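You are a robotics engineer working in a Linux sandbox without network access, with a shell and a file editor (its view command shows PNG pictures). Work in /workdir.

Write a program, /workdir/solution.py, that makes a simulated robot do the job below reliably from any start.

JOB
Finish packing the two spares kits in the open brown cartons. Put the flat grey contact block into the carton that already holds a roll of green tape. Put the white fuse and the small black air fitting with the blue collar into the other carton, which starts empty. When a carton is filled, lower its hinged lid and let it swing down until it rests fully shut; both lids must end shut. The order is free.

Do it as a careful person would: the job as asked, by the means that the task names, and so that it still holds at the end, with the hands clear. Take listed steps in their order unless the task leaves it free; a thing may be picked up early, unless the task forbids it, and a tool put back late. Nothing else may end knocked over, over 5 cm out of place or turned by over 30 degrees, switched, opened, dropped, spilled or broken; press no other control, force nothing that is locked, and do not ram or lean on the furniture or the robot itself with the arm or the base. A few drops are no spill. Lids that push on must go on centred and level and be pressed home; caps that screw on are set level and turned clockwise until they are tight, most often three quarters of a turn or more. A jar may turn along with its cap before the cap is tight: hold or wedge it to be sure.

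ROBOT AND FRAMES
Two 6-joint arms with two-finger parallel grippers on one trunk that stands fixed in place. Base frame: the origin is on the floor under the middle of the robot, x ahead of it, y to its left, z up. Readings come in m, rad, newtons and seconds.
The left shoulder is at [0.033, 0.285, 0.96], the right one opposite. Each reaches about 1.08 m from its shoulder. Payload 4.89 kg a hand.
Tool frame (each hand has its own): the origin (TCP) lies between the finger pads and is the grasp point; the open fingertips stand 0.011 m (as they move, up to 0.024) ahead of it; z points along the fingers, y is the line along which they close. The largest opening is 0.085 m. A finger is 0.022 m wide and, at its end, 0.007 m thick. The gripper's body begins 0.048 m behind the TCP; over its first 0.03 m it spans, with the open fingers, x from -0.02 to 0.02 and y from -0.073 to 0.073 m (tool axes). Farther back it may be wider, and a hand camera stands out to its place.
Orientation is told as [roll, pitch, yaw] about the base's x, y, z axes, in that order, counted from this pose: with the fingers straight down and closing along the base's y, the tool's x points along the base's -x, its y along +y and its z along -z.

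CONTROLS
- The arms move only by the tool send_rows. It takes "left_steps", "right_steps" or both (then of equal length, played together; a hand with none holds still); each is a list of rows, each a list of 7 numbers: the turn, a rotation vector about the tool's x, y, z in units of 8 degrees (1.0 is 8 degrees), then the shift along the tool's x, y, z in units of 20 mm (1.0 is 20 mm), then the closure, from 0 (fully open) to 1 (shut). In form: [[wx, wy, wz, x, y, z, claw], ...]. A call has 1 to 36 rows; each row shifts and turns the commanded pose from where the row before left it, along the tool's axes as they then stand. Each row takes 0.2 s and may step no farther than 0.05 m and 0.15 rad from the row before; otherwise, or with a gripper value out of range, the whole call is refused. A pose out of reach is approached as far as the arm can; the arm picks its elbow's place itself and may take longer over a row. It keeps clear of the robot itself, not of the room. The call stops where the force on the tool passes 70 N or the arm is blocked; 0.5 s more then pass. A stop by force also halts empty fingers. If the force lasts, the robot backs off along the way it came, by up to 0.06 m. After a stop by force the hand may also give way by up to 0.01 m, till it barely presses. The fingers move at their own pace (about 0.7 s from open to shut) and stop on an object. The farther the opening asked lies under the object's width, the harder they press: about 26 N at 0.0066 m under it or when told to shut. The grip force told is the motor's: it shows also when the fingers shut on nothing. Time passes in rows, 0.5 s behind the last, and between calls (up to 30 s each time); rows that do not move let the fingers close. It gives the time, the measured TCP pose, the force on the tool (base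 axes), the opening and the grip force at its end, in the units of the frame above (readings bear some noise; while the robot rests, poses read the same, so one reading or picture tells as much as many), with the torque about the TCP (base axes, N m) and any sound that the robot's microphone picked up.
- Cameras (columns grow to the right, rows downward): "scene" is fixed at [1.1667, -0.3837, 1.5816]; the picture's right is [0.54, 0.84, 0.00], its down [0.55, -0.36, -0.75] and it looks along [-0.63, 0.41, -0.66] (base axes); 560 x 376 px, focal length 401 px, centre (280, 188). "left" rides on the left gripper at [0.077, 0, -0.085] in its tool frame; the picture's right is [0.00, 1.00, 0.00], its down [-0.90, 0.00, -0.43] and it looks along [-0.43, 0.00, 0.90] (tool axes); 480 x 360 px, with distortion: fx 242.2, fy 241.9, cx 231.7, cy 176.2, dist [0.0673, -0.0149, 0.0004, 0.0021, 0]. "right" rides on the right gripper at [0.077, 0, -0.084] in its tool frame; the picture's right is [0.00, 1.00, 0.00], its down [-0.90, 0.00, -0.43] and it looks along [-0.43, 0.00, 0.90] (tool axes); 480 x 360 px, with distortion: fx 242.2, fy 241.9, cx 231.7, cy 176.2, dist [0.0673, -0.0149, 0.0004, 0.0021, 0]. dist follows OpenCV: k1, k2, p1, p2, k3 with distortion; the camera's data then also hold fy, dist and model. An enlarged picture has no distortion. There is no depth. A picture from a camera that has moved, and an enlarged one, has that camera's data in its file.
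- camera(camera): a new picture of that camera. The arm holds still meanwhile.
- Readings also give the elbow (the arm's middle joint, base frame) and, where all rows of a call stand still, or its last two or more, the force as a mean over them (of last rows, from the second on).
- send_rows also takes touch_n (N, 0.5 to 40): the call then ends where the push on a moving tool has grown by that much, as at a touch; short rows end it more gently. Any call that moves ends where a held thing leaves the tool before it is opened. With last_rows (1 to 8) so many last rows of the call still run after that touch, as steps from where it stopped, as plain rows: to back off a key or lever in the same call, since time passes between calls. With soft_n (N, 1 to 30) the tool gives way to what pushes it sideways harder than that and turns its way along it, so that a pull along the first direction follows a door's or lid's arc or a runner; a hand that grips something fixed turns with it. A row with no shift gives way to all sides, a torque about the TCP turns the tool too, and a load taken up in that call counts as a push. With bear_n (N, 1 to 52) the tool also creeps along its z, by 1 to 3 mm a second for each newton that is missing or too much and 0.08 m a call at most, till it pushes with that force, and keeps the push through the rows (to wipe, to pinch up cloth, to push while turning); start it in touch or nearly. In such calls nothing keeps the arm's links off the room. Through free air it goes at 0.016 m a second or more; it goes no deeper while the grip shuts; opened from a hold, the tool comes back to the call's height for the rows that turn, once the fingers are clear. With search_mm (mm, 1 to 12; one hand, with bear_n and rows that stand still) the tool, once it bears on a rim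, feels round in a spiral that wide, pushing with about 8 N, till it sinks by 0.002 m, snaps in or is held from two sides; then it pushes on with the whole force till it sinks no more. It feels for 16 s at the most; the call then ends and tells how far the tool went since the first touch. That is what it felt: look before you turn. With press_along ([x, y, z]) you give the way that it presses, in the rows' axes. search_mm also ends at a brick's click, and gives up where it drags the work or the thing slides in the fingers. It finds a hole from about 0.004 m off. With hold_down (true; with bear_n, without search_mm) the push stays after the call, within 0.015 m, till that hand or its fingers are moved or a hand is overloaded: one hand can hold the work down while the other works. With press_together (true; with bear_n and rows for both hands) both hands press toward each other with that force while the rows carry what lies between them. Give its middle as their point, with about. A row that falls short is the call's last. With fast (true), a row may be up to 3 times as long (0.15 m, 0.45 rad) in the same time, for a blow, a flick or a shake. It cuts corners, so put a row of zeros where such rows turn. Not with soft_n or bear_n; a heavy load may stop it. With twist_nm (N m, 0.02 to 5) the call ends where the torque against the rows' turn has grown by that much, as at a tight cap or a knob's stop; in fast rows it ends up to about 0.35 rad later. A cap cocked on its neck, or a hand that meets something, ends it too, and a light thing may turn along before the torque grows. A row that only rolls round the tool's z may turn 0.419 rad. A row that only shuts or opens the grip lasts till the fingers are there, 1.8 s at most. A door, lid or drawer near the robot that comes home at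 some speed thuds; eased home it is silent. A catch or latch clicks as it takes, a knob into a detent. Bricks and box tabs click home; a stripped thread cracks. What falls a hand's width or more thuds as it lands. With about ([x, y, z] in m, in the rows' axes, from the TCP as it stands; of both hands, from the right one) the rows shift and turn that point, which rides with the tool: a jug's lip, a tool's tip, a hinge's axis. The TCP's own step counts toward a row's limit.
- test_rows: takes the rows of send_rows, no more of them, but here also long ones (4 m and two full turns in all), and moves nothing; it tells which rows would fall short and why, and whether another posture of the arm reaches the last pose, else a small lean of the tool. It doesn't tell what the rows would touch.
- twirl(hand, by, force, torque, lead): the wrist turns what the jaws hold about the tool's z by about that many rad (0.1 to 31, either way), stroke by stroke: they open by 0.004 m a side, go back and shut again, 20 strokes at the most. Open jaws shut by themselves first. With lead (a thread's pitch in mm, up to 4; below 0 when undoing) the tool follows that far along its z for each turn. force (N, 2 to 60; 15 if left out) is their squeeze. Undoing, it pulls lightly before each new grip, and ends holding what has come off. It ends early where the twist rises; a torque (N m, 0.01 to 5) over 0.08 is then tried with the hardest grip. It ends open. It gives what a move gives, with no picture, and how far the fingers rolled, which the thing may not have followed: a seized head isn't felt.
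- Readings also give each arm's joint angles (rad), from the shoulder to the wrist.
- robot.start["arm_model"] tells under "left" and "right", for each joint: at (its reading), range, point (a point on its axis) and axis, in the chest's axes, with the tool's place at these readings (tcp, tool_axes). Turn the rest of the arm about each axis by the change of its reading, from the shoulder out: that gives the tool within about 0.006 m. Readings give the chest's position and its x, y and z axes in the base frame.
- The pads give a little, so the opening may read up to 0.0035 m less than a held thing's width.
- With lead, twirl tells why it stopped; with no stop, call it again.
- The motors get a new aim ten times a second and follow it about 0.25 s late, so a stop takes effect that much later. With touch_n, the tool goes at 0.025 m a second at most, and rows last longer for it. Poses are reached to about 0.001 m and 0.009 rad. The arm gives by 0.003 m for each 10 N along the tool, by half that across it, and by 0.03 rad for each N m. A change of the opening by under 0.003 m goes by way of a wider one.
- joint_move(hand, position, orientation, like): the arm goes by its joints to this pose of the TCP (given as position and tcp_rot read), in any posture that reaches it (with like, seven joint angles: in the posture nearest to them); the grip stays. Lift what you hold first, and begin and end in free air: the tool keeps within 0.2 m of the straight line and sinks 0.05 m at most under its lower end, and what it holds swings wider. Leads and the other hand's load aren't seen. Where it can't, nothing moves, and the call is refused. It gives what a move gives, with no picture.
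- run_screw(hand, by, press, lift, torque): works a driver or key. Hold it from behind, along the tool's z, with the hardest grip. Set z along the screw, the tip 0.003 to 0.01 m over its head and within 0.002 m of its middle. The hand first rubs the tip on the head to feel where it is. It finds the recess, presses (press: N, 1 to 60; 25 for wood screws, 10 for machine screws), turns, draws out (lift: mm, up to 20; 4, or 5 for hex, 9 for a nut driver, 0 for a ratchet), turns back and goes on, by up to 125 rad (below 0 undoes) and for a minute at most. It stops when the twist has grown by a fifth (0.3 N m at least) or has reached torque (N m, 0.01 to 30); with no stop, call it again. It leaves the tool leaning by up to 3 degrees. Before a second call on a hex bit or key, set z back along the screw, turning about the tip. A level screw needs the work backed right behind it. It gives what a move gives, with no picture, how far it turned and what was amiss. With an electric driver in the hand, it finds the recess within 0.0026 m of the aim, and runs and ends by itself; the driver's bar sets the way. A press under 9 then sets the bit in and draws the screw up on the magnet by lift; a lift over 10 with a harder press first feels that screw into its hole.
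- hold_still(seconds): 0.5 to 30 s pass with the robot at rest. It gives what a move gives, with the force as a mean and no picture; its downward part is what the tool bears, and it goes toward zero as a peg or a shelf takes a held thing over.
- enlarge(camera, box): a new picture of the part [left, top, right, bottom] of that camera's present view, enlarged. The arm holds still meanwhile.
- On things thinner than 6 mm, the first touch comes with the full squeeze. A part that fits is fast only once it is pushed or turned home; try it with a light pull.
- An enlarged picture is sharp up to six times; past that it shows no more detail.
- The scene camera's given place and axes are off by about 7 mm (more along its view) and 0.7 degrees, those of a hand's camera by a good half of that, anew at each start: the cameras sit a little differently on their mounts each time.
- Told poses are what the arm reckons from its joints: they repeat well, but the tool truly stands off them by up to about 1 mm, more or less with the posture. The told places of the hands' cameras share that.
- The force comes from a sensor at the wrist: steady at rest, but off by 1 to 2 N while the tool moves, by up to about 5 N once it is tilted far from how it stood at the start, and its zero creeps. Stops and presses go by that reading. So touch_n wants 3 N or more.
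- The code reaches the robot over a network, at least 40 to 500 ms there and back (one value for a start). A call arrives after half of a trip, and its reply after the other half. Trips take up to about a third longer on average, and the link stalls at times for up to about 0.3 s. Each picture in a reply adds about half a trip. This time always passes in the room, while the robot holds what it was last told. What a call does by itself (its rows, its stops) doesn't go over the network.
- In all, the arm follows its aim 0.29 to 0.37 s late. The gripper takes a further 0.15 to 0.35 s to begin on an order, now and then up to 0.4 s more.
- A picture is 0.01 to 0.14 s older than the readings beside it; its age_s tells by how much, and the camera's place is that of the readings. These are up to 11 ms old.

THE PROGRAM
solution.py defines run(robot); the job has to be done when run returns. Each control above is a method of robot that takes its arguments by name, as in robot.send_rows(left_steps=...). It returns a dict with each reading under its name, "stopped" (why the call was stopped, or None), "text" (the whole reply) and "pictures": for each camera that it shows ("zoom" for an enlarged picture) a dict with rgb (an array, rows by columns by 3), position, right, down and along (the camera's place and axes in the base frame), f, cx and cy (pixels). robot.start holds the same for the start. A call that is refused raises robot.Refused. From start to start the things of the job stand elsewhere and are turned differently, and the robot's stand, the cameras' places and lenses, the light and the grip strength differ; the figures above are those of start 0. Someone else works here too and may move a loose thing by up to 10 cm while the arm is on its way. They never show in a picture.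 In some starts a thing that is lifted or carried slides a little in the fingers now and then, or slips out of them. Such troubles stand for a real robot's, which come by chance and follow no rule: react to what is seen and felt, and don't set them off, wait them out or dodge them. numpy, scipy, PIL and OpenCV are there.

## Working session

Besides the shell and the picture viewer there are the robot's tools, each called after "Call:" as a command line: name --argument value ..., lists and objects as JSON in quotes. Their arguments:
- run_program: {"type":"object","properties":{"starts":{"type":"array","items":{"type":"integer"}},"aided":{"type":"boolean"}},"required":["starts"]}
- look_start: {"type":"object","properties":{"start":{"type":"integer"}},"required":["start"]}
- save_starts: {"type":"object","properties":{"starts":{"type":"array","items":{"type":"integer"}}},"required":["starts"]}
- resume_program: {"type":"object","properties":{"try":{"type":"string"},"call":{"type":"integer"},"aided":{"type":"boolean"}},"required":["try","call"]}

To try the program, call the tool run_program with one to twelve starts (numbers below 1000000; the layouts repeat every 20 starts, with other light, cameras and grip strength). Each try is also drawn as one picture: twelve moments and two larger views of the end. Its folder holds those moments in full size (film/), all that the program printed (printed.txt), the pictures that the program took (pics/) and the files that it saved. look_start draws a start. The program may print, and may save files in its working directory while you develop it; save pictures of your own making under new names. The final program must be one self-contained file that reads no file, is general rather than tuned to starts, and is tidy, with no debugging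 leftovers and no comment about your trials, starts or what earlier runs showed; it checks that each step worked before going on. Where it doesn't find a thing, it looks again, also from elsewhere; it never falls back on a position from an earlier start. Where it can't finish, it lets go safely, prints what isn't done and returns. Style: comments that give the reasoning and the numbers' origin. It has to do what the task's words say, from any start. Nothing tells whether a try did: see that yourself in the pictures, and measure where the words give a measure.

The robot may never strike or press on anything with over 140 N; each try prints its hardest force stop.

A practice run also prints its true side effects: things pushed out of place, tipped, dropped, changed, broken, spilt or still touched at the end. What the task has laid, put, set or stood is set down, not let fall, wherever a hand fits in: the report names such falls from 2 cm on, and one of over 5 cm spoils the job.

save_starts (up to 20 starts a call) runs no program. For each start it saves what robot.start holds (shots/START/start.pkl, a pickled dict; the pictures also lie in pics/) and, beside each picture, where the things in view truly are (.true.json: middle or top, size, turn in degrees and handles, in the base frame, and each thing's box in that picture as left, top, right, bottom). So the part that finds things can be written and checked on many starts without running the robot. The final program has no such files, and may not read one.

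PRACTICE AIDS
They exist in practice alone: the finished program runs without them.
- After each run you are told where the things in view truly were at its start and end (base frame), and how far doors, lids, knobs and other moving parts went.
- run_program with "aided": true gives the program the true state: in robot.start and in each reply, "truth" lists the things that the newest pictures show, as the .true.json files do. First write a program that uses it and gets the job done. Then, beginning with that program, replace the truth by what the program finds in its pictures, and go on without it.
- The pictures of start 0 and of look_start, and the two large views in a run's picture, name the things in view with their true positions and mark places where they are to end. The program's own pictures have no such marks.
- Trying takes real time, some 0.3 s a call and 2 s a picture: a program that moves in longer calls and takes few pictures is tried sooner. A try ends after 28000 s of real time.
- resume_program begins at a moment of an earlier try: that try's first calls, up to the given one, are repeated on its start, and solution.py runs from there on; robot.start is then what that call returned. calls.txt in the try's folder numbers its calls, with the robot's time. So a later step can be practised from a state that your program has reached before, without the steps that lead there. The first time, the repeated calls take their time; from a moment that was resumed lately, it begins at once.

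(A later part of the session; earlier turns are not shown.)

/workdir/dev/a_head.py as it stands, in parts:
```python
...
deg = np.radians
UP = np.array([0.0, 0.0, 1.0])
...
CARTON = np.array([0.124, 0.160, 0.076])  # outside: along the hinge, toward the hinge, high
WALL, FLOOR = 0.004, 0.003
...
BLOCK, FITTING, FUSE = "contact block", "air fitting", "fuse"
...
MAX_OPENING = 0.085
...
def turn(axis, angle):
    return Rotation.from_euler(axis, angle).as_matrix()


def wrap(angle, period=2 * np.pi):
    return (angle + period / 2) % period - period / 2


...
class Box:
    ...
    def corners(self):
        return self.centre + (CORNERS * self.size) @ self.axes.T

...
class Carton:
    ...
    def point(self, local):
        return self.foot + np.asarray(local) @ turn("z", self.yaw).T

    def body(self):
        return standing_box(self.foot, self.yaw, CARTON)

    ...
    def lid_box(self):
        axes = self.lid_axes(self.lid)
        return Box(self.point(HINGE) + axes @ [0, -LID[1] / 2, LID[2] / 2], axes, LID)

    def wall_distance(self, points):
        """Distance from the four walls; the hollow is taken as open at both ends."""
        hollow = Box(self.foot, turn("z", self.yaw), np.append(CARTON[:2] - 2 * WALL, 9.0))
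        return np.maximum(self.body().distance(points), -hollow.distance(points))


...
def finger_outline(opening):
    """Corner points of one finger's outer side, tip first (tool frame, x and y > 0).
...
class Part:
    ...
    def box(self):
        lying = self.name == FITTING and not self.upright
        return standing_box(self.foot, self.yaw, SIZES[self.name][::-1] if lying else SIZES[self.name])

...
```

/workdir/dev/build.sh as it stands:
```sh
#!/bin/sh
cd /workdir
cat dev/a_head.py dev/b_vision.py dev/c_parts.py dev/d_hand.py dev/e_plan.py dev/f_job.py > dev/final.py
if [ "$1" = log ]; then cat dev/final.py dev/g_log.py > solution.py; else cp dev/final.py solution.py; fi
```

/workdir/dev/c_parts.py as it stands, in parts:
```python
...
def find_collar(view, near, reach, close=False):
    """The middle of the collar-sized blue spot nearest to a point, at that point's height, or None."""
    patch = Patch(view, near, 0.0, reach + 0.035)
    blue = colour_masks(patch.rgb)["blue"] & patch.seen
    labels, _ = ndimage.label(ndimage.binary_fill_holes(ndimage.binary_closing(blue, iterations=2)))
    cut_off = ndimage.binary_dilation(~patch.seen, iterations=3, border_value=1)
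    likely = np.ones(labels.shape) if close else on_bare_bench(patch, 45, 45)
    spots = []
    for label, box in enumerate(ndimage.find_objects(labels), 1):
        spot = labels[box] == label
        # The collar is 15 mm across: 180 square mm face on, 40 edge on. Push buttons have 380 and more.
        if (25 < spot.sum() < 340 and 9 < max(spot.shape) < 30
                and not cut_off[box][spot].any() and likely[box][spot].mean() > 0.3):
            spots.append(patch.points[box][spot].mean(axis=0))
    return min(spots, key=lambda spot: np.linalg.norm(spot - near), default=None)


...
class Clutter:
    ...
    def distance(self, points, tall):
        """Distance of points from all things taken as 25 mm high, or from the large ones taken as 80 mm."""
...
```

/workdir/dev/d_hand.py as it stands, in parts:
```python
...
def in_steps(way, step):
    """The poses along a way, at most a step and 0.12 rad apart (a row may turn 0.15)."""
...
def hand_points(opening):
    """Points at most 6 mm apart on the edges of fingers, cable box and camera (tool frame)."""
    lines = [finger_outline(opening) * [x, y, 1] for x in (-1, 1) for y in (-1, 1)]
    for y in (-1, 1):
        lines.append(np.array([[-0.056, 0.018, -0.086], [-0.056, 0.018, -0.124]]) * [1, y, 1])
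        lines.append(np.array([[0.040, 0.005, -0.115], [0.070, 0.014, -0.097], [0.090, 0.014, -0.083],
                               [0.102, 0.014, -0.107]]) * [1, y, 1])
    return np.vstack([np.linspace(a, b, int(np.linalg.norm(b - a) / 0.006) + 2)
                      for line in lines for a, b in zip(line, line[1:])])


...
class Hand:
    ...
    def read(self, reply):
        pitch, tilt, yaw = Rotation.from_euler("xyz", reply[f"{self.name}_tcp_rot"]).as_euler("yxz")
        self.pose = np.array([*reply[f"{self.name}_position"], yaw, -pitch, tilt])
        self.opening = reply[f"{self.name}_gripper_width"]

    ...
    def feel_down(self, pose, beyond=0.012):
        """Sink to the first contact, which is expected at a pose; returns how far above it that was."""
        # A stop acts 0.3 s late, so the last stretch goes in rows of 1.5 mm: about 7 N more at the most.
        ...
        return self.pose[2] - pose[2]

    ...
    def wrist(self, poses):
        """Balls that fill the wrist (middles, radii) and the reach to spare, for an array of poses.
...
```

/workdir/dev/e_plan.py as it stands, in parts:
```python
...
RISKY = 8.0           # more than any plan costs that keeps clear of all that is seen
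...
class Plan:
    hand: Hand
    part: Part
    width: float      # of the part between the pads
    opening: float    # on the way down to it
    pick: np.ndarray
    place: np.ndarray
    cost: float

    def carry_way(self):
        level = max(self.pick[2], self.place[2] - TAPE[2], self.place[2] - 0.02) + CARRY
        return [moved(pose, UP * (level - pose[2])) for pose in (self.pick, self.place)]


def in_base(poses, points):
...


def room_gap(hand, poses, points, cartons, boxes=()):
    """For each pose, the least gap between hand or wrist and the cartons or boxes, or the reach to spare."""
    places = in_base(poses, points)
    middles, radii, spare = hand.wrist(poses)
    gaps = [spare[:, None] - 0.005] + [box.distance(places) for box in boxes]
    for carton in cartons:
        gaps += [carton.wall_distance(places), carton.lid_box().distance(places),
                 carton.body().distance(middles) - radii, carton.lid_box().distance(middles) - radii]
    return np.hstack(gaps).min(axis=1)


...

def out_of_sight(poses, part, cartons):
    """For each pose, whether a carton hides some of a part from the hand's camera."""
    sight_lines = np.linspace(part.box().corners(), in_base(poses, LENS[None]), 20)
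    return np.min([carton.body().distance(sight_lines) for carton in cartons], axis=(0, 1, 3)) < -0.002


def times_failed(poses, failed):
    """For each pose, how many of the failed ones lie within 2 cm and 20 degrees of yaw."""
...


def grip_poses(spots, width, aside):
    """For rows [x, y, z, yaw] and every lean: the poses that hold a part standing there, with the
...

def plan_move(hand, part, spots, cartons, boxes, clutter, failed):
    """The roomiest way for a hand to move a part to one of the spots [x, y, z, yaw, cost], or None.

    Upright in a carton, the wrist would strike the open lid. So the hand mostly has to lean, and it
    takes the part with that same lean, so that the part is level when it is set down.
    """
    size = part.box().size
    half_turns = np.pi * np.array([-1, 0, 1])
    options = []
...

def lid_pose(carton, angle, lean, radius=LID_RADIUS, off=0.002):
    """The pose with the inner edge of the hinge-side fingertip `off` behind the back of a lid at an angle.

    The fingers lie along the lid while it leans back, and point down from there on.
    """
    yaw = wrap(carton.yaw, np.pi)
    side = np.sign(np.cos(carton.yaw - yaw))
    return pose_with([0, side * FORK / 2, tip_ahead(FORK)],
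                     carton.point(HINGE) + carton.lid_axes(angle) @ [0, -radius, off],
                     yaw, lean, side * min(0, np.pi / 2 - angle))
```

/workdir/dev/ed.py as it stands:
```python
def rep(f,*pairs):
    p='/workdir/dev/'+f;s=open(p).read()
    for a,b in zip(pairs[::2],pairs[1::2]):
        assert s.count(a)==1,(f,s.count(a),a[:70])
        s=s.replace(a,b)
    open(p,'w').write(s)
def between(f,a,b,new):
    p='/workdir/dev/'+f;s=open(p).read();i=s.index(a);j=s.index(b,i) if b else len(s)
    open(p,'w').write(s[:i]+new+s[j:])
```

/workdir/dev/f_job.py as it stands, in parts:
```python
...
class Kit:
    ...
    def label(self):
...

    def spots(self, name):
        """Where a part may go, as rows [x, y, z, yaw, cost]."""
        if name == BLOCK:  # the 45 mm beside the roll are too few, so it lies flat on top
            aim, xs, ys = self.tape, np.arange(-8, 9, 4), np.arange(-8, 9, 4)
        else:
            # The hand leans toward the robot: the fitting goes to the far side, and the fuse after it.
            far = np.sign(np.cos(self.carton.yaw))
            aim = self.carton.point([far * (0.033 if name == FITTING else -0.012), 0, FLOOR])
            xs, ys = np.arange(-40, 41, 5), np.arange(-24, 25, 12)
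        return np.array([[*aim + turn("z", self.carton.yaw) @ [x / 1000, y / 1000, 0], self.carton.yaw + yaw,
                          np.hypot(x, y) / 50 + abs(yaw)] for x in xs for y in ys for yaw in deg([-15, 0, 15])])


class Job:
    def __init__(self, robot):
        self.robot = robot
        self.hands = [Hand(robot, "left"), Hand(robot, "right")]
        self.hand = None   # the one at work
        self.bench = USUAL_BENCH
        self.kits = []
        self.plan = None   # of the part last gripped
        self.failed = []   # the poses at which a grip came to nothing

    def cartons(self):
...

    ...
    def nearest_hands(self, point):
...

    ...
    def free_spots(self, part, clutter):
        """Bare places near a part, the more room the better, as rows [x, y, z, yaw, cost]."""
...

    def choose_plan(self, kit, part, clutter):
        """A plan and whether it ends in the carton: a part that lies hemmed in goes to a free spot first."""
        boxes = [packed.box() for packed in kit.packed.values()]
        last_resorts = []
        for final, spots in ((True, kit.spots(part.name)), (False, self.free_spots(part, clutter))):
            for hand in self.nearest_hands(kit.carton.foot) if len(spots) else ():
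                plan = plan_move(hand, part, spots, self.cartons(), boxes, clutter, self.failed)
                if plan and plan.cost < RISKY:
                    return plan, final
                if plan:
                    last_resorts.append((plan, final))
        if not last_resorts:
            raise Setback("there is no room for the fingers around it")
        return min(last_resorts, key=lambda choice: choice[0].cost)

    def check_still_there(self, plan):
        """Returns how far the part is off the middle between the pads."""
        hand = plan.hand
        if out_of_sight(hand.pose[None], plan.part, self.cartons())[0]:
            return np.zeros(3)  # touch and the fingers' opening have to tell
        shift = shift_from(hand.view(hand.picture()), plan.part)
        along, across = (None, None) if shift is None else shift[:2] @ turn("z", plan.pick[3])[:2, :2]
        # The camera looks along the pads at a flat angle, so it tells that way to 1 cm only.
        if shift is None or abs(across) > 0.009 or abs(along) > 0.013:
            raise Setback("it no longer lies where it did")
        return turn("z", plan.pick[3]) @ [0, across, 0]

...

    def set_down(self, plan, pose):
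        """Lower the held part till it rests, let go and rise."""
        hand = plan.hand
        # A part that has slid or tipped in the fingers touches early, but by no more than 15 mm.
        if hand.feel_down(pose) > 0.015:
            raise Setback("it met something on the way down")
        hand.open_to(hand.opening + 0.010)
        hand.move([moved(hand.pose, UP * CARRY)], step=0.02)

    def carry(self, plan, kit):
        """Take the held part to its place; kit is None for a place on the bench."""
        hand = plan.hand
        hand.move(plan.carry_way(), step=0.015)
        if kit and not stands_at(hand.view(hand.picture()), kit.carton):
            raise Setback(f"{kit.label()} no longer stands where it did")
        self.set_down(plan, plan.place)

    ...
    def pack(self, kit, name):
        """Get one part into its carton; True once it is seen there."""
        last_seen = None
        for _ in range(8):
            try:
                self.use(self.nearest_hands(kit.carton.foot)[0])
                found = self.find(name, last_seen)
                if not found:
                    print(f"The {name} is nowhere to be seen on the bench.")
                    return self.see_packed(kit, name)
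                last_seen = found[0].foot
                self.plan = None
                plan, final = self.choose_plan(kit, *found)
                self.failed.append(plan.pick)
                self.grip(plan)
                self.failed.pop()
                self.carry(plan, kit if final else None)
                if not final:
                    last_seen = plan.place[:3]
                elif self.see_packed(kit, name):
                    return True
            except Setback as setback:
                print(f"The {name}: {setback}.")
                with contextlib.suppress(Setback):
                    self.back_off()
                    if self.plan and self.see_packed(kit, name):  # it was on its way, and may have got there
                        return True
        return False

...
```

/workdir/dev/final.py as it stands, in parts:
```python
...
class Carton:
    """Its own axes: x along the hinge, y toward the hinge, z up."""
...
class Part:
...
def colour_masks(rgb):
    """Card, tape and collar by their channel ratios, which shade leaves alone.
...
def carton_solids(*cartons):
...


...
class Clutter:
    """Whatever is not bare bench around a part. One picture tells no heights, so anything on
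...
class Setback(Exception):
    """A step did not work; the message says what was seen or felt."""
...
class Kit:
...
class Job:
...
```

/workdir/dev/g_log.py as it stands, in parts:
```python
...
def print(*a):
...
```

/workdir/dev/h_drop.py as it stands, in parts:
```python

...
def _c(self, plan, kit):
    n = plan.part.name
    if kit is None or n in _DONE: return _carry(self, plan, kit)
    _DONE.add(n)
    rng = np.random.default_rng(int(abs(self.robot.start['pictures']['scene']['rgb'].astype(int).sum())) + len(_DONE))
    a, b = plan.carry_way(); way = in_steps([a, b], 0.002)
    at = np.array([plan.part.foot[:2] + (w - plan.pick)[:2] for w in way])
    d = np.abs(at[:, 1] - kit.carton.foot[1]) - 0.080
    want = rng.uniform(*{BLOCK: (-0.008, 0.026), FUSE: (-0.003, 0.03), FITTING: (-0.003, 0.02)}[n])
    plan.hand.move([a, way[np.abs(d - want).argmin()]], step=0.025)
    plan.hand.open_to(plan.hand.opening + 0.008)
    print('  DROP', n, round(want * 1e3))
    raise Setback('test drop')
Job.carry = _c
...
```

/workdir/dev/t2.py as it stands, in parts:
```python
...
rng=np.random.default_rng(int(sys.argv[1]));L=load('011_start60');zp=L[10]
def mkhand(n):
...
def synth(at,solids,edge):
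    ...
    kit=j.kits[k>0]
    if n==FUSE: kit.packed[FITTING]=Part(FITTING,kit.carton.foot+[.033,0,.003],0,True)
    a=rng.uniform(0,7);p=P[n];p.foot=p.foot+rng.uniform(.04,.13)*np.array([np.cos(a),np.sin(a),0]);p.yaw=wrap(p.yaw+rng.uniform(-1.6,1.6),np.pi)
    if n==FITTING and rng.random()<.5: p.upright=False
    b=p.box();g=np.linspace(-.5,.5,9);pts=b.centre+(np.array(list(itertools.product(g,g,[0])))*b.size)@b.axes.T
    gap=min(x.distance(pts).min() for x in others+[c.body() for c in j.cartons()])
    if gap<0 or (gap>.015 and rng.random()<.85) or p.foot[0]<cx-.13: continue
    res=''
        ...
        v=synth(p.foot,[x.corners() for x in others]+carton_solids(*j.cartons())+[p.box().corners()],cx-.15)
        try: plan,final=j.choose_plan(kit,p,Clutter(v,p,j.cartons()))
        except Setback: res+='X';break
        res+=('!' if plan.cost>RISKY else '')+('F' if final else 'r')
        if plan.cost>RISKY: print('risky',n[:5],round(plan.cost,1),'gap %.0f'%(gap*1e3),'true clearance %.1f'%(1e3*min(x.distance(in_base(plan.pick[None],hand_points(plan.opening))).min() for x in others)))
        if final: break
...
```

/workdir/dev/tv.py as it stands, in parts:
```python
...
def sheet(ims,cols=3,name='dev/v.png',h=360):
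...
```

View /workdir/dev/v.png

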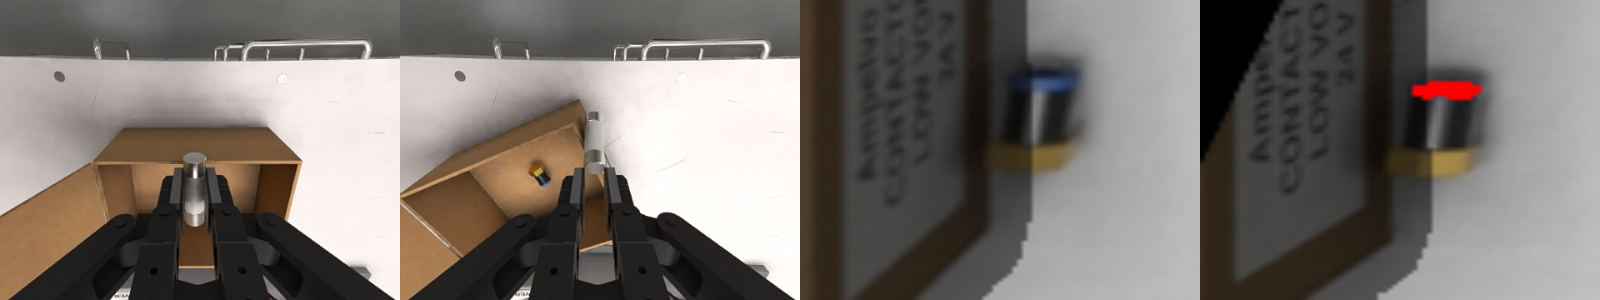

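```bash
cd /workdir; python3 - <<'E'
exec(open('dev/ed.py').read())
rep('a_head.py','''    def wall_distance(self, points):
        """Distance from the four walls; the hollow is taken as open at both ends."""
        hollow = Box(self.foot, turn("z", self.yaw), np.append(CARTON[:2] - 2 * WALL, 9.0))
        return np.maximum(self.body().distance(points), -hollow.distance(points))
''','''    def inset(self, points):
        """How far points lie inside the four walls, seen from above."""
        return -Box(self.foot, turn("z", self.yaw), np.append(CARTON[:2] - 2 * WALL, 9.0)).distance(points)

    def wall_distance(self, points):
        return np.maximum(self.body().distance(points), self.inset(points))
''')
rep('c_parts.py','''    blue = colour_masks(patch.rgb)["blue"] & patch.seen
    labels, _ = ndimage.label(ndimage.binary_fill_holes(ndimage.binary_closing(blue, iterations=2)))
    cut_off = ndimage.binary_dilation(~patch.seen, iterations=3, border_value=1)
''','''    blue = colour_masks(patch.rgb)["blue"]
    labels, _ = ndimage.label(ndimage.binary_fill_holes(ndimage.binary_closing(blue, iterations=2)))
    cut_off = ndimage.binary_dilation(~patch.rgb.any(axis=2), iterations=4, border_value=1)  # by the picture's edge
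''','''        if (25 < spot.sum() < 340 and 9 < max(spot.shape) < 30
''','''        if (25 < spot.sum() < 340 and 9 < max(spot.shape) < 30 and patch.seen[box][spot].any()
''')
rep('d_hand.py','''    for y in (-1, 1):
        lines.append(np.array([[-0.056''','''    for y in (-1, 1):
        lines.append(finger_outline(opening)[0] * np.array([[-1, y, 1], [1, y, 1]]))
        lines.append(np.array([[-0.056''')
between('e_plan.py','def room_gap','def out_of_sight','''def room_gap(hand, poses, points, cartons):
    """For each pose, the least gap between hand or wrist and the cartons, or the reach to spare."""
    places = in_base(poses, points)
    middles, radii, spare = hand.wrist(poses)
    gaps = [spare[:, None] - 0.005]
    for carton in cartons:
        gaps += [carton.wall_distance(places), carton.lid_box().distance(places),
                 carton.body().distance(middles) - radii, carton.lid_box().distance(middles) - radii]
    return np.hstack(gaps).min(axis=1)


def crowding(gaps):
    """The cost of a gap: none from 15 mm on, 1 at 4 mm, which sight and arm may be off; no less will do."""
    return np.where(gaps < 0.004, np.inf, (np.maximum(0.015 - gaps, 0) / 0.011) ** 2)


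def brushing(gaps):
    """As crowding, for low things: the hand feels its way down, so it may touch them as a last resort."""
    return np.minimum(crowding(gaps), RISKY + 1000 * np.abs(gaps - 0.004))


def clutter_cost(clutter, poses, points):
    places = in_base(poses, points)
    # The seen outlines include some 3 mm of shadow. Whether a thing is tall is a guess, so that costs little.
    return (brushing(clutter.distance(places, tall=False).min(axis=1) + 0.003)
            + np.clip(1 - clutter.distance(places, tall=True).min(axis=1) / 0.01, 0, 2))


''')
between('e_plan.py','def plan_move','def lid_pose','''def plan_move(hand, part, spots, asides, cartons, boxes, clutter, failed):
    """The roomiest way for a hand to move a part to one of the spots [x, y, z, yaw, cost], or None.

    Upright in a carton, the wrist would strike the open lid. So the hand mostly has to lean, and it
    takes the part with that same lean, so that the part is level when it is set down.
    """
    half_turns = np.pi * np.array([-1, 0, 1])
    options = []
    # Across its middle is the surest grip; beside a wall, only end to end may be left.
    for aside, twist in itertools.product(asides, [0.0] if part.upright else [0.0, np.pi / 2]):
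        if any(plan.cost < 0.8 for plan in options):
            break
        width = part.box().size[0 if twist else 1]
        yaws = deg(np.arange(-120, 121, 15)) if part.upright else wrap(part.yaw - twist, np.pi) + half_turns
        picks, _ = grip_poses(np.array([[*part.foot, yaw] for yaw in yaws]), width, aside)
        turned = np.array([[*spot[:3], wrap(spot[3] - twist, np.pi) + half, spot[4]]
                           for spot in spots for half in half_turns])
        places, rows = grip_poses(turned[:, :4], width, aside)
        points = hand_points(width + 0.010)
        place_costs = (turned[rows, 4] + crowding(room_gap(hand, places, points, cartons))
                       + sum(brushing(box.distance(in_base(places, points)).min(axis=1)) for box in boxes)
                       + times_failed(places, failed))
        doubts = (0.5 * twist + 100 * abs(aside) + 0.3 * np.abs(picks[:, 4])
                  + 0.5 * out_of_sight(picks, part, cartons) + times_failed(picks, failed))
        for play, opening_cost in ((0.024, 0.0), (0.012, 0.4)):
            opening = min(width + play, MAX_OPENING)
            points = hand_points(opening)
            pick_costs = (doubts + opening_cost + crowding(room_gap(hand, picks, points, cartons))
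                          + clutter_cost(clutter, picks, points))
            tipping = np.abs(picks[:, None, 4] - places[:, 4])
            costs = (pick_costs[:, None] + place_costs + 0.1 * np.abs(picks[:, None, 3] - places[:, 3])
                     + np.where(tipping < deg(11), 4 * tipping, np.inf))
            options += [Plan(hand, part, width, opening, pick, places[row.argmin()], row.min())
                        for pick, row in zip(picks, costs) if np.isfinite(row.min())]
    for plan in sorted(options, key=lambda plan: plan.cost):
        way = in_steps([plan.pick, *plan.carry_way(), plan.place], 0.015)
        if room_gap(hand, way, hand_points(plan.width), cartons).min() >= 0.004:
            return plan
    return None


''')
between('f_job.py','    def spots(self','class Job','''    def spots(self, part):
        """Where a part fits in, as rows [x, y, z, yaw, cost]."""
        if part.name == BLOCK:  # the 45 mm beside the roll are too few, so it lies flat on top
            middle = aim = self.tape
            grid = np.arange(-8, 9, 4), np.arange(-8, 9, 4), [-15, 0, 15]  # mm, mm, degrees
        else:
            # The hand leans toward the robot: the fitting goes to the far side, and the fuse after it.
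            far = np.sign(np.cos(self.carton.yaw))
            middle = self.carton.point(UP * FLOOR)
            aim = self.carton.point([far * (0.033 if part.name == FITTING else -0.012), 0, FLOOR])
            grid = np.arange(-42, 43, 6), np.arange(-30, 31, 10), np.arange(-45, 46, 15)
        rows = []
        for x, y, yaw in itertools.product(*grid):
            placed = replace(part, foot=middle + turn("z", self.carton.yaw) @ [x / 1000, y / 1000, 0],
                             yaw=self.carton.yaw + deg(yaw))
            edges = np.linspace(*np.split(placed.box().corners(), 2), 9)
            cost = (20 * np.linalg.norm(placed.foot - aim) + deg(abs(yaw)) + crowding(self.carton.inset(edges).min())
                    + sum(brushing(other.box().distance(edges).min()) for other in self.packed.values()))
            if np.isfinite(cost):
                rows.append([*placed.foot, placed.yaw, cost])
        return np.array(rows)


''')
rep('f_job.py','''        for final, spots in ((True, kit.spots(part.name)), (False, self.free_spots(part, clutter))):
            for hand in self.nearest_hands(kit.carton.foot) if len(spots) else ():
                plan = plan_move(hand, part, spots, self.cartons(), boxes, clutter, self.failed)
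''','''        # Held off its middle, a part can swing down and catch on a wall: that grip only fetches it out.
        for final, spots, asides in ((True, kit.spots(part), [0.0]),
                                     (False, self.free_spots(part, clutter), [0.0, -0.007, 0.007])):
            for hand in self.nearest_hands(kit.carton.foot) if len(spots) else ():
                plan = plan_move(hand, part, spots, asides, self.cartons(), boxes, clutter, self.failed)
''','''        # A part that has slid or tipped in the fingers touches early, but by no more than 15 mm.
        if hand.feel_down(pose) > 0.015:
''','''        # It touches early if it has slid in the fingers, or meets the fitting, which is 24 mm high.
        if hand.feel_down(plan.place) > 0.028:
            self.failed.append(plan.place)
''','def set_down(self, plan, pose):','def set_down(self, plan):','self.set_down(plan, plan.place)','self.set_down(plan)',
'''# the poses at which a grip came to nothing''','''# the poses at which a grip or a setting down came to nothing''')
s=open('dev/t2.py').read()
s=s.replace("kit.carton.foot+[.033,0,.003],0,True)","kit.carton.foot+([.033,0,.003] if rng.random()<.3 else [rng.uniform(-.03,.04),rng.uniform(-.02,.04),.003]),0,True)")
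s=s.replace("'true clearance","n==FUSE and (kit.packed[FITTING].foot-kit.carton.foot)*1e3,final,'true clearance").replace("(gap>.015 and rng.random()<.85)","(gap>.015 and n!=FUSE and rng.random()<.85)")
open('dev/t2.py','w').write(s)
E
dev/build.sh log
export OMP_NUM_THREADS=1 OPENBLAS_NUM_THREADS=1; python3 dev/t2.py 1 > /tmp/a.txt & python3 dev/t2.py 2 > /tmp/b.txt; wait; cat /tmp/a.txt /tmp/b.txt | sort | cut -c1-600 | head -60
```

```text
[(('air f', False, 'F'), 1), (('air f', False, 'rF'), 2), (('air f', True, 'F'), 6), (('air f', True, 'rF'), 5), (('conta', False, '!rF'), 1), (('conta', False, 'F'), 9), (('conta', False, 'rF'), 5), (('conta', False, 'rrr'), 1), (('fuse', False, 'F'), 37), (('fuse', False, 'X'), 2), (('fuse', False, 'rF'), 2), (('fuse', False, 'rrr'), 2)]
[(('air f', False, 'F'), 2), (('air f', False, 'rF'), 2), (('air f', True, '!rF'), 1), (('air f', True, 'F'), 1), (('conta', False, 'F'), 6), (('conta', False, 'rF'), 3), (('fuse', False, '!rF'), 2), (('fuse', False, 'F'), 37), (('fuse', False, 'rF'), 3), (('fuse', False, 'rrr'), 3)]
conta False rrr 0.57 0.1 [  86.12 -159.35] 0 gap 2 wall 46
fuse False X 0.62 0.1 [  -8.81 -349.68] 25 gap 3 wall 3
fuse False X 0.72 0.3 [  10.02 -355.13] 14 gap 2 wall 2
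fuse False rrr 0.67 0.3 [  26.58 -224.5 ] 0 gap 58 wall 115
fuse False rrr 0.72 0.2 [  20.02 -224.69] 0 gap 38 wall 38
fuse False rrr 0.72 0.25 [ -18.47 -225.59] 0 gap 59 wall 59
fuse False rrr 0.72 0.3 [  26.29 -218.65] 0 gap 38 wall 122
fuse False rrr 0.77 0.15 [  30.57 -225.72] 0 gap 43 wall 43
risky air f 11.3 gap 3 False False true clearance 7.1
risky conta 15.1 gap 9 False False true clearance 6.2
risky fuse 17.1 gap 9 [-18.54 -18.57   3.  ] False true clearance -2.3
risky fuse 17.6 gap 4 [33.41 31.69  3.  ] False true clearance -4.9
```

```bash
cd /workdir; python3 - <<'E'
exec(open('dev/ed.py').read())
rep('e_plan.py','''def plan_move(hand, part, spots, asides, cartons, boxes, clutter, failed):
    """The roomiest way for a hand to move a part to one of the spots [x, y, z, yaw, cost], or None.

    Upright in a carton, the wrist would strike the open lid. So the hand mostly has to lean, and it
    takes the part with that same lean, so that the part is level when it is set down.
    """
    half_turns = np.pi * np.array([-1, 0, 1])
''','''def plan_move(hand, part, spots, final, cartons, boxes, clutter, failed):
    """The roomiest way for a hand to move a part to one of the spots [x, y, z, yaw, cost], or None.

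    Upright in a carton, the wrist would strike the open lid. So the hand mostly has to lean, and it
    takes the part with that same lean, so that the part is level when it is set down.
    """
    # Held off its middle or askew, a part can swing down and catch on a wall: that only serves to fetch it out.
    asides, skews = ([0.0], [0.0]) if final else ([0.0, -0.007, 0.007], deg([0, -15, 15]))
    half_turns = np.pi * np.array([-1, 0, 1])
''','''        yaws = deg(np.arange(-120, 121, 15)) if part.upright else wrap(part.yaw - twist, np.pi) + half_turns
        picks, _ = grip_poses(np.array([[*part.foot, yaw] for yaw in yaws]), width, aside)
''','''        yaws = (deg(np.arange(-120, 121, 15)) if part.upright
                else np.add.outer(wrap(part.yaw - twist, np.pi) + half_turns, skews).ravel())
        picks, _ = grip_poses(np.array([[*part.foot, yaw] for yaw in yaws]), width, aside)
        askew = 0.0 if part.upright else np.abs(wrap(picks[:, 3] + twist - part.yaw, np.pi))
''','''0.5 * twist + 100 * abs(aside) + 0.3''','''0.5 * twist + 100 * abs(aside) + 5 * askew + 0.3''',
'''places[row.argmin()], row.min())''','''places[row.argmin()], final, row.min())''',
'''    cost: float
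''','''    final: bool       # into the carton, not to a free spot on the bench
    cost: float
''')
between('f_job.py','    def choose_plan','    def check_still_there','''    def choose_plan(self, kit, part, clutter, fetched_out):
        """A part that lies hemmed in goes to a free spot first; from there, any way into the carton will do."""
        boxes = [packed.box() for packed in kit.packed.values()]
        last_resorts = []
        for final, spots in ((True, kit.spots(part)), (False, self.free_spots(part, clutter))):
            for hand in self.nearest_hands(kit.carton.foot) if len(spots) else ():
                plan = plan_move(hand, part, spots, final, self.cartons(), boxes, clutter, self.failed)
                if plan and (plan.cost < RISKY or final and fetched_out):
                    return plan
                last_resorts += [plan] if plan else []
        if not last_resorts:
            raise Setback("there is no room for the fingers around it")
        return min(last_resorts, key=lambda plan: plan.cost)

''')
rep('f_job.py','''        """Take the held part to its place; kit is None for a place on the bench."""
        hand = plan.hand
''','''        hand = plan.hand
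''','''        if kit and not stands_at''','''        if plan.final and not stands_at''','''        last_seen = None
        for _ in range(8):
''','''        last_seen, fetched_out = None, False
        for _ in range(10):
            self.plan = None
''','''                self.plan = None
                plan, final = self.choose_plan(kit, *found)
''','''                plan = self.choose_plan(kit, *found, fetched_out)
                fetched_out = False
''','''                self.carry(plan, kit if final else None)
                if not final:
                    last_seen = plan.place[:3]
''','''                self.carry(plan, kit)
                if not plan.final:
                    last_seen, fetched_out = plan.place[:3], True
''')
rep('h_drop.py','if kit is None or','if not plan.final or')
s=open('dev/t2.py').read()
s=s.replace("plan,final=j.choose_plan(kit,p,Clutter(v,p,j.cartons()))","plan=j.choose_plan(kit,p,Clutter(v,p,j.cartons()),it>0);final=plan.final")
s=s.replace("    res=''\n","    if sys.argv[1]=='2' and min(c.body().distance(pts).min() for c in j.cartons())>.012: continue\n    res=''\n")
open('dev/t2.py','w').write(s)
E
dev/build.sh log
export OMP_NUM_THREADS=1 OPENBLAS_NUM_THREADS=1; python3 dev/t2.py 1 > /tmp/a.txt & python3 dev/t2.py 2 > /tmp/b.txt; wait; cat /tmp/a.txt /tmp/b.txt | sort | cut -c1-600 | head -60
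```

```text
[(('air f', False, 'F'), 3), (('air f', False, 'rF'), 2), (('air f', True, '!rF'), 1), (('air f', True, 'F'), 1), (('conta', False, 'F'), 6), (('conta', False, 'rF'), 3), (('fuse', False, 'F'), 43), (('fuse', False, 'r!F'), 3), (('fuse', False, 'rF'), 5)]
[(('air f', True, 'F'), 2), (('conta', False, '!rF'), 5), (('conta', False, 'F'), 22), (('conta', False, 'rF'), 18), (('fuse', False, 'F'), 8), (('fuse', False, 'X'), 1), (('fuse', False, 'r!F'), 2), (('fuse', False, 'rF'), 15)]
fuse False X 0.62 0.25 [ -55.38 -359.42] -6 gap 1 wall 1
risky air f 11.3 gap 3 False False true clearance 7.1
risky conta 13.2 gap 5 False False true clearance 13.0
risky conta 14.3 gap 8 False False true clearance 28.7
risky conta 16.8 gap 11 False False true clearance -1.6
risky conta 17.0 gap 3 False False true clearance -5.7
risky conta 17.2 gap 9 False False true clearance 3.0
risky fuse 10.6 gap 43 [ 4.8  -9.18  3.  ] True true clearance 77.6
risky fuse 12.6 gap 58 [-4.26 -4.9   3.  ] True true clearance 80.7
risky fuse 14.4 gap 59 [-3.33  2.89  3.  ] True true clearance 155.9
risky fuse 14.6 gap 2 [-3.13 -0.19  3.  ] True true clearance 148.6
risky fuse 16.8 gap 1 [ 5.04 -3.17  3.  ] True true clearance 112.2
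```

```bash
cd /workdir; python3 - <<'E'
exec(open('dev/ed.py').read())
rep('e_plan.py','([0.0, -0.007, 0.007], deg([0, -15, 15]))','([0.0, -0.005, 0.005, -0.01, 0.01], deg([0, -15, 15]))')
s=open('dev/t2.py').read()
s=s.replace("    b=p.box();","""    if sys.argv[1]=='3':
        if n==BLOCK: continue
        p.yaw=deg(rng.choice([0,0,rng.uniform(-60,60)]));p.foot=kit.carton.foot+[rng.uniform(-.06,.06),0,0]
        p.foot[1]+=kit.carton.foot[1]+.08+rng.uniform(.0001,.002)-p.box().corners()[:,1].min()
    b=p.box();""").replace("<240","<200")
open('dev/t2.py','w').write(s)
E
dev/build.sh log
export OMP_NUM_THREADS=1 OPENBLAS_NUM_THREADS=1; python3 dev/t2.py 3 | sort | cut -c1-400 | head -40; cat dev/h_drop.py >> solution.py
```

```text
[(('air f', False, 'X'), 3), (('air f', False, 'rF'), 2), (('air f', True, 'X'), 10), (('air f', True, 'rF'), 1), (('fuse', False, 'F'), 2), (('fuse', False, 'X'), 5), (('fuse', False, 'rF'), 9)]
air f False X 0.67 0.3 [   1.33 -359.71] 0 gap 1 wall 1
air f False X 0.77 0.1 [   6.49 -360.88] 0 gap 0 wall 0
air f False X 0.77 0.3 [ -56.78 -360.49] 0 gap 1 wall 1
air f True X 0.57 0.3 [ -12.68 -359.64] 0 gap 1 wall 1
air f True X 0.57 0.3 [ -54.5  -359.25] 0 gap 2 wall 2
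air f True X 0.62 0.25 [  -0.74 -359.13] 0 gap 2 wall 2
air f True X 0.62 0.25 [  11.04 -359.23] 0 gap 2 wall 2
air f True X 0.62 0.25 [  16.25 -359.17] 0 gap 2 wall 2
air f True X 0.62 0.3 [ -50.47 -360.48] 0 gap 1 wall 1
air f True X 0.67 0.2 [ -11.96 -359.15] 0 gap 2 wall 2
air f True X 0.72 0.1 [ -39.63 -360.07] 0 gap 1 wall 1
air f True X 0.77 0.1 [ -77.42 -359.64] 0 gap 1 wall 1
air f True X 0.77 0.25 [ -60.8  -360.06] 0 gap 1 wall 1
fuse False X 0.57 0.15 [  21.05 -361.49] 0 gap 2 wall 2
fuse False X 0.57 0.2 [  -0.16 -362.27] 0 gap 1 wall 1
fuse False X 0.57 0.3 [   8.57 -362.04] 0 gap 1 wall 1
fuse False X 0.72 0.25 [  -6.07 -361.19] 0 gap 2 wall 2
fuse False X 0.77 0.1 [  -9.4  -362.57] 0 gap 0 wall 0
```

```bash
cd /workdir; sed -n '1,/^C=Counter/p' dev/t2.py > dev/t3.py; cat >> dev/t3.py <<'E'
cx,cy=.62,.25;o=np.array([cx,cy,.8])
j=Job.__new__(Job);j.hands=[mkhand('left'),mkhand('right')];j.failed=[]
j.kits=[Kit(Carton(o,0,deg(110)),o+[0,0,.022]),Kit(Carton(o+[-.02,-.45,0],np.pi,deg(110)),None)]
p=Part(FITTING,o+[0,-.359,0],0,True);fu=Part(FUSE,o+[-.01,-.27,0],-np.pi/2)
v=synth(p.foot,[fu.box().corners()]+carton_solids(*j.cartons())+[p.box().corners()],cx-.15);cl=Clutter(v,p,j.cartons())
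print(len(j.free_spots(p,cl)),cl.room.max())
for a in(0,.005,-.005,.01,-.01):
    P,_=grip_poses(np.array([[*p.foot,y] for y in deg([-90,90])]),.018,a)
    print(a,np.round(room_gap(j.hands[1],P,hand_points(.042),j.cartons())*1e3).astype(int))
sheet([v.rgb*200,np.dstack([cl.room*4000]*3).clip(0,255)],2)
E
python3 dev/t3.py 1
```

```text
36 0.058
0 [-48 -36 -19  -1  -2  -1  -1  -1  -1  -1  -2  -1  -1  -1  -1  -1  -1  -2  -1 -19 -36 -48 -46 -36 -35 -30]
0.005 [-47 -38 -22  -4  -1  -2  -2  -2  -2  -2  -2  -2  -2   4   4   4   4   0  -2 -15 -33 -49 -50 -35 -37 -28]
-0.005 [-49 -33 -15  -2   0   4   4   4   4   4   3   4   4  -2  -2  -2  -2  -1  -4 -22 -38 -47 -42 -37 -33 -31]
0.01 [-45 -40 -25  -7  -1  -1  -1  -2  -1  -2  -2  -2  -2   9   9   9   9   5  -1 -11 -30 -47 -53 -40 -38 -28]
-0.01 [-47 -30 -11  -1   5   9   9   9   9   9   8   9   9  -1  -2  -1  -1  -1  -7 -25 -40 -45 -37 -37 -30 -32]
```

View /workdir/dev/v.png

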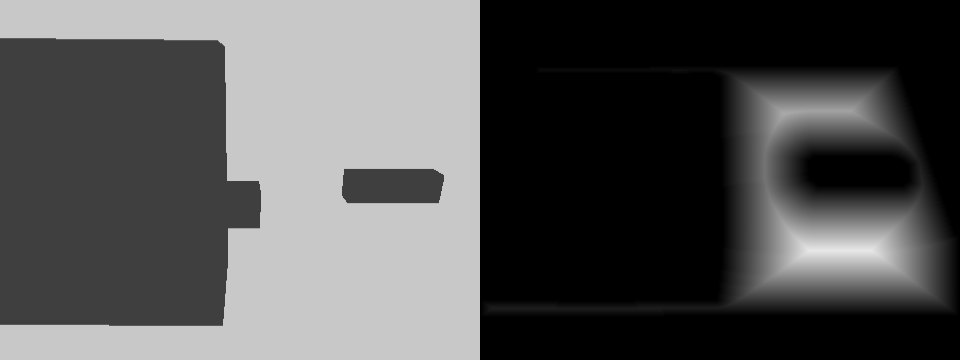

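```bash
cd /workdir; sed -i '/^for a in/,$d' dev/t3.py; cat >> dev/t3.py <<'E'
S=j.free_spots(p,cl);print(S[::6,:2]-o[:2])
_rg=room_gap;N=[0]
def room_gap(h,P,pts,c):
    g=_rg(h,P,pts,c)
    if len(P)<40 and np.ptp(P[:,2])>.05 and N[0]<2: N[0]+=1;print('way',np.round(g*1e3,1),np.degrees(P[[0,-1],3:5]))
    if len(P)>300 and N[0]==0: print('places',(g>.004).mean(),end=' ')
    return g
print(plan_move(j.hands[1],p,S,False,j.cartons(),[],cl,[]))
E
python3 dev/t3.py 1 | cut -c1-400
```

```text
36 0.058
[[ 0.06 -0.26]
 [ 0.07 -0.25]
 [ 0.05 -0.25]
 [ 0.07 -0.27]
 [ 0.08 -0.25]
 [ 0.08 -0.26]]
places 0.9850427350427351 way [-1.  -1.5 -1.5 -1.5 -1.5 -1.5  6.4 20.  21.4 28.3 38.1 48.4 58.7 69.8 81.2 93.2 87.3 79.6 73.  66.5 60.  53.6 47.5] [[0. 0.]
 [0. 0.]]
way [-1.5 -1.5 -1.5 -1.5 -1.5 -1.5  6.4 20.  21.4 28.3 38.1 48.3 59.1 70.6 82.  93.9 88.8 80.8 74.3 67.9 61.5 55.  48.7] [[ 0. -5.]
 [ 0. -5.]]
None
```

```bash
cd /workdir; python3 - <<'E'
exec(open('dev/ed.py').read())
rep('e_plan.py','''            points = hand_points(opening)
''','''            points = np.vstack([hand_points(opening), hand_points(width)])  # no wall between finger and part
''')
E
dev/build.sh log
export OMP_NUM_THREADS=1 OPENBLAS_NUM_THREADS=1; sed -i 's/<200/<150/' dev/t2.py; python3 dev/t2.py 2 > /tmp/a.txt & python3 dev/t2.py 3 | sort | cut -c1-400 | head -20; wait; grep -v risky /tmp/a.txt; cat dev/h_drop.py >> solution.py
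```

```text
[(('air f', False, 'rF'), 2), (('air f', True, 'rF'), 5), (('fuse', False, 'F'), 1), (('fuse', False, 'rF'), 9)]
[(('air f', True, 'F'), 2), (('conta', False, '!rF'), 1), (('conta', False, 'F'), 13), (('conta', False, 'rF'), 9), (('fuse', False, 'F'), 4), (('fuse', False, 'r!F'), 1), (('fuse', False, 'rF'), 9)]
```

Call:
run_program --starts '[54,62,67,77]' --aided true

```text
start 54: the program ran to its end; ended at 441 s after 212 calls; force stops 0; side effects: none; picture: runs/013_start54/film.png
truly, at the start (base frame, m): contact block middle [0.69, 0.03, 0.808], turned -90.0 degrees; mains coil carton top [0.72, 0.2, 0.803], turned 0.0 degrees; mains coil carton lid middle [0.72, 0.308, 0.955], turned to 110.1 degrees (shut 0.0, open 150.0); fuse middle [0.71, -0.07, 0.807], turned -90.0 degrees; low volt carton top [0.7, -0.25, 0.803], turned 180.0 degrees; air fitting middle [0.79, -0.02, 0.811], turned -90.0 degrees; low volt carton lid middle [0.7, -0.359, 0.955], turned to 110.1 degrees (shut 0.0, open 150.0); carton middle [0.7, -0.25, 0.838], turned 180.0 degrees; carton middle [0.72, 0.2, 0.838], turned 0.0 degrees; insulating tape middle [0.72, 0.2, 0.812], turned -90.0 degrees
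truly, at the end (base frame, m): mains coil carton lid middle [0.72, 0.197, 0.878], turned to -0.0 degrees (shut 0.0, open 150.0); fuse middle [0.673, -0.253, 0.81], turned 0.0 degrees; low volt carton top [0.7, -0.25, 0.803], turned 180.0 degrees; air fitting middle [0.731, -0.252, 0.811], turned 115.0 degrees; low volt carton lid middle [0.7, -0.247, 0.878], turned to -0.0 degrees (shut 0.0, open 150.0)
truly, parts that move: mains coil carton lid turns from 0 (shut) to 150 (open) degrees: 110.1 at the start, -0 to 110.3 on the way, -0 at the end; low volt carton lid turns from 0 (shut) to 150 (open) degrees: 110.1 at the start, -0 to 110.1 on the way, -0 at the end; stop button slides from 0 (shut) to 4 (open) mm: -0 at the start, -0 to -0 on the way, -0 at the end; pick button slides from 0 (shut) to 4 (open) mm: -0 at the start, -0 to -0 on the way, -0 at the end; run button slides from 0 (shut) to 4 (open) mm: -0 at the start, -0 to -0 on the way, -0 at the end; lower button slides from 0 (shut) to 4 (open) mm: -0 at the start, -0 to -0 on the way, -0 at the end; test button slides from 0 (shut) to 4 (open) mm: -0 at the start, -0 to -0 on the way, -0 at the end; belt speed dial turns from -60 (shut) to 60 (open) degrees: 0 at the start, 0 to 0 on the way, 0 at the end
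The contact block: test drop.
The contact block: it slipped out of the fingers.
The air fitting: test drop.
The fuse: test drop.
Both kits are packed and shut.
time 441.1

start 62: the program ran to its end; ended at 402 s after 195 calls; force stops 0; side effects: none; picture: runs/013_start62/film.png
truly, at the start (base frame, m): contact block middle [0.54, -0.02, 0.808], turned -90.0 degrees; mains coil carton top [0.57, 0.15, 0.803], turned 0.0 degrees; mains coil carton lid middle [0.57, 0.259, 0.955], turned to 110.1 degrees (shut 0.0, open 150.0); fuse middle [0.56, -0.12, 0.807], turned -90.0 degrees; low volt carton top [0.55, -0.3, 0.803], turned -180.0 degrees; air fitting middle [0.64, -0.07, 0.811], turned -90.0 degrees; low volt carton lid middle [0.55, -0.409, 0.955], turned to 110.1 degrees (shut 0.0, open 150.0); carton middle [0.55, -0.3, 0.838], turned -180.0 degrees; carton middle [0.57, 0.15, 0.838], turned 0.0 degrees; insulating tape middle [0.57, 0.15, 0.812], turned -90.0 degrees; stop button middle [0.72, -0.292, 0.858], slid to -0.0 (shut 0.0, open 0.004); pick button middle [0.72, -0.339, 0.858], slid to -0.0 (shut 0.0, open 0.004); run button middle [0.72, -0.245, 0.858], slid to -0.0 (shut 0.0, open 0.004); lower button middle [0.72, -0.386, 0.858], slid to -0.0 (shut 0.0, open 0.004); test button middle [0.72, -0.433, 0.858], slid to -0.0 (shut 0.0, open 0.004); belt speed dial middle [0.77, -0.313, 0.861], turned to 0.0 degrees (shut -60.0, open 60.0)
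truly, at the end (base frame, m): mains coil carton lid middle [0.57, 0.147, 0.878], turned to -0.0 degrees (shut 0.0, open 150.0); fuse middle [0.526, -0.321, 0.81], turned 30.0 degrees; low volt carton top [0.55, -0.3, 0.803], turned 180.0 degrees; air fitting middle [0.581, -0.3, 0.811], turned 60.0 degrees; low volt carton lid middle [0.55, -0.297, 0.878], turned to -0.0 degrees (shut 0.0, open 150.0); front clamp jaw middle [0.783, 0.471, 1.114], slid to -0.0 (shut -0.002, open 0.006); worn jaw pad middle [0.52, 0.39, 0.802], turned -90.0 degrees; lift head middle [0.827, 0.465, 1.189], slid to -0.0 (shut 0.0, open 0.094); carton middle [0.55, -0.3, 0.838], turned 180.0 degrees; ink pad middle [0.497, 0.618, 0.808], turned -90.0 degrees
truly, parts that move: mains coil carton lid turns from 0 (shut) to 150 (open) degrees: 110.1 at the start, -0 to 110.1 on the way, -0 at the end; low volt carton lid turns from 0 (shut) to 150 (open) degrees: 110.1 at the start, -0 to 110.1 on the way, -0 at the end; stop button slides from 0 (shut) to 4 (open) mm: -0 at the start, -0 to -0 on the way, -0 at the end; pick button slides from 0 (shut) to 4 (open) mm: -0 at the start, -0 to -0 on the way, -0 at the end; run button slides from 0 (shut) to 4 (open) mm: -0 at the start, -0 to -0 on the way, -0 at the end; lower button slides from 0 (shut) to 4 (open) mm: -0 at the start, -0 to -0 on the way, -0 at the end; test button slides from 0 (shut) to 4 (open) mm: -0 at the start, -0 to -0 on the way, -0 at the end; belt speed dial turns from -60 (shut) to 60 (open) degrees: 0 at the start, 0 to 0 on the way, 0 at the end
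The contact block: test drop.
The contact block: it no longer lies where it did.
The air fitting: test drop.
The air fitting: it no longer lies where it did.
The fuse: test drop.
The fuse: it slipped out of the fingers.
Both kits are packed and shut.
time 402.2

start 67: the program ran to its end; ended at 518 s after 225 calls; force stops 0; side effects: none; picture: runs/013_start67/film.png
truly, at the start (base frame, m): contact block middle [0.69, 0.13, 0.808], turned -90.0 degrees; mains coil carton top [0.72, 0.3, 0.803], turned 0.0 degrees; mains coil carton lid middle [0.72, 0.409, 0.955], turned to 110.1 degrees (shut 0.0, open 150.0); fuse middle [0.71, 0.03, 0.807], turned -90.0 degrees; low volt carton top [0.7, -0.15, 0.803], turned -180.0 degrees; air fitting middle [0.79, 0.08, 0.811], turned -90.0 degrees; low volt carton lid middle [0.7, -0.259, 0.955], turned to 110.1 degrees (shut 0.0, open 150.0); carton middle [0.72, 0.3, 0.838], turned 0.0 degrees; insulating tape middle [0.72, 0.3, 0.812], turned -90.0 degrees
truly, at the end (base frame, m): mains coil carton lid middle [0.72, 0.298, 0.878], turned to -0.0 degrees (shut 0.0, open 150.0); fuse middle [0.688, -0.147, 0.81], turned 179.0 degrees; low volt carton top [0.701, -0.151, 0.803], turned 179.0 degrees; air fitting middle [0.731, -0.151, 0.814], turned -50.0 degrees; low volt carton lid middle [0.701, -0.148, 0.878], turned to -0.0 degrees (shut 0.0, open 150.0)
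truly, parts that move: mains coil carton lid turns from 0 (shut) to 150 (open) degrees: 110.1 at the start, -0 to 110.1 on the way, -0 at the end; low volt carton lid turns from 0 (shut) to 150 (open) degrees: 110.1 at the start, -0 to 110.2 on the way, -0 at the end; motor connector turns from 0 (shut) to 70 (open) degrees: 0 at the start, 0 to 0 on the way, 0 at the end; stop button slides from 0 (shut) to 4 (open) mm: -0 at the start, -0 to -0 on the way, -0 at the end; pick button slides from 0 (shut) to 4 (open) mm: -0 at the start, -0 to -0 on the way, -0 at the end; run button slides from 0 (shut) to 4 (open) mm: -0 at the start, -0 to -0 on the way, -0 at the end; lower button slides from 0 (shut) to 4 (open) mm: -0 at the start, -0 to -0 on the way, -0 at the end; test button slides from 0 (shut) to 4 (open) mm: -0 at the start, -0 to -0 on the way, -0 at the end
The contact block: test drop.
The air fitting: test drop.
The fuse: test drop.
The fuse: it no longer lies where it did.
Both kits are packed and shut.
time 517.4

start 77: the program ran to its end; ended at 307 s after 168 calls; force stops 0; side effects: none; picture: runs/013_start77/film.png
truly, at the start (base frame, m): contact block middle [0.54, -0.02, 0.808], turned -90.0 degrees; mains coil carton top [0.57, 0.15, 0.803], turned 0.0 degrees; mains coil carton lid middle [0.57, 0.259, 0.955], turned to 110.1 degrees (shut 0.0, open 150.0); fuse middle [0.56, -0.12, 0.807], turned -90.0 degrees; low volt carton top [0.55, -0.3, 0.803], turned -180.0 degrees; air fitting middle [0.64, -0.07, 0.811], turned -90.0 degrees; low volt carton lid middle [0.55, -0.409, 0.955], turned to 110.1 degrees (shut 0.0, open 150.0); carton middle [0.55, -0.3, 0.838], turned -180.0 degrees; carton middle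 [0.57, 0.15, 0.838], turned 0.0 degrees; stop button middle [0.72, -0.292, 0.858], slid to -0.0 (shut 0.0, open 0.004); pick button middle [0.72, -0.339, 0.858], slid to -0.0 (shut 0.0, open 0.004); run button middle [0.72, -0.245, 0.858], slid to -0.0 (shut 0.0, open 0.004); lower button middle [0.72, -0.386, 0.858], slid to -0.0 (shut 0.0, open 0.004); insulating tape middle [0.57, 0.15, 0.812], turned -90.0 degrees; test button middle [0.72, -0.433, 0.858], slid to -0.0 (shut 0.0, open 0.004); belt speed dial middle [0.77, -0.313, 0.861], turned to 0.0 degrees (shut -60.0, open 60.0)
truly, at the end (base frame, m): mains coil carton lid middle [0.57, 0.147, 0.878], turned to -0.0 degrees (shut 0.0, open 150.0); fuse middle [0.526, -0.3, 0.81], turned 179.0 degrees; low volt carton top [0.55, -0.3, 0.803], turned 180.0 degrees; air fitting middle [0.583, -0.3, 0.811], turned -65.0 degrees; low volt carton lid middle [0.55, -0.297, 0.878], turned to -0.0 degrees (shut 0.0, open 150.0); worn jaw pad middle [0.52, 0.39, 0.802], turned -90.0 degrees; carton middle [0.55, -0.3, 0.838], turned 180.0 degrees
truly, parts that move: mains coil carton lid turns from 0 (shut) to 150 (open) degrees: 110.1 at the start, -0 to 110.1 on the way, -0 at the end; low volt carton lid turns from 0 (shut) to 150 (open) degrees: 110.1 at the start, -0 to 110.1 on the way, -0 at the end; stop button slides from 0 (shut) to 4 (open) mm: -0 at the start, -0 to -0 on the way, -0 at the end; pick button slides from 0 (shut) to 4 (open) mm: -0 at the start, -0 to -0 on the way, -0 at the end; run button slides from 0 (shut) to 4 (open) mm: -0 at the start, -0 to -0 on the way, -0 at the end; lower button slides from 0 (shut) to 4 (open) mm: -0 at the start, -0 to -0 on the way, -0 at the end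; test button slides from 0 (shut) to 4 (open) mm: -0 at the start, -0 to -0 on the way, -0 at the end; belt speed dial turns from -60 (shut) to 60 (open) degrees: 0 at the start, 0 to 0 on the way, 0 at the end
The contact block: test drop.
The air fitting: test drop.
The fuse: test drop.
Both kits are packed and shut.
time 306.9
```

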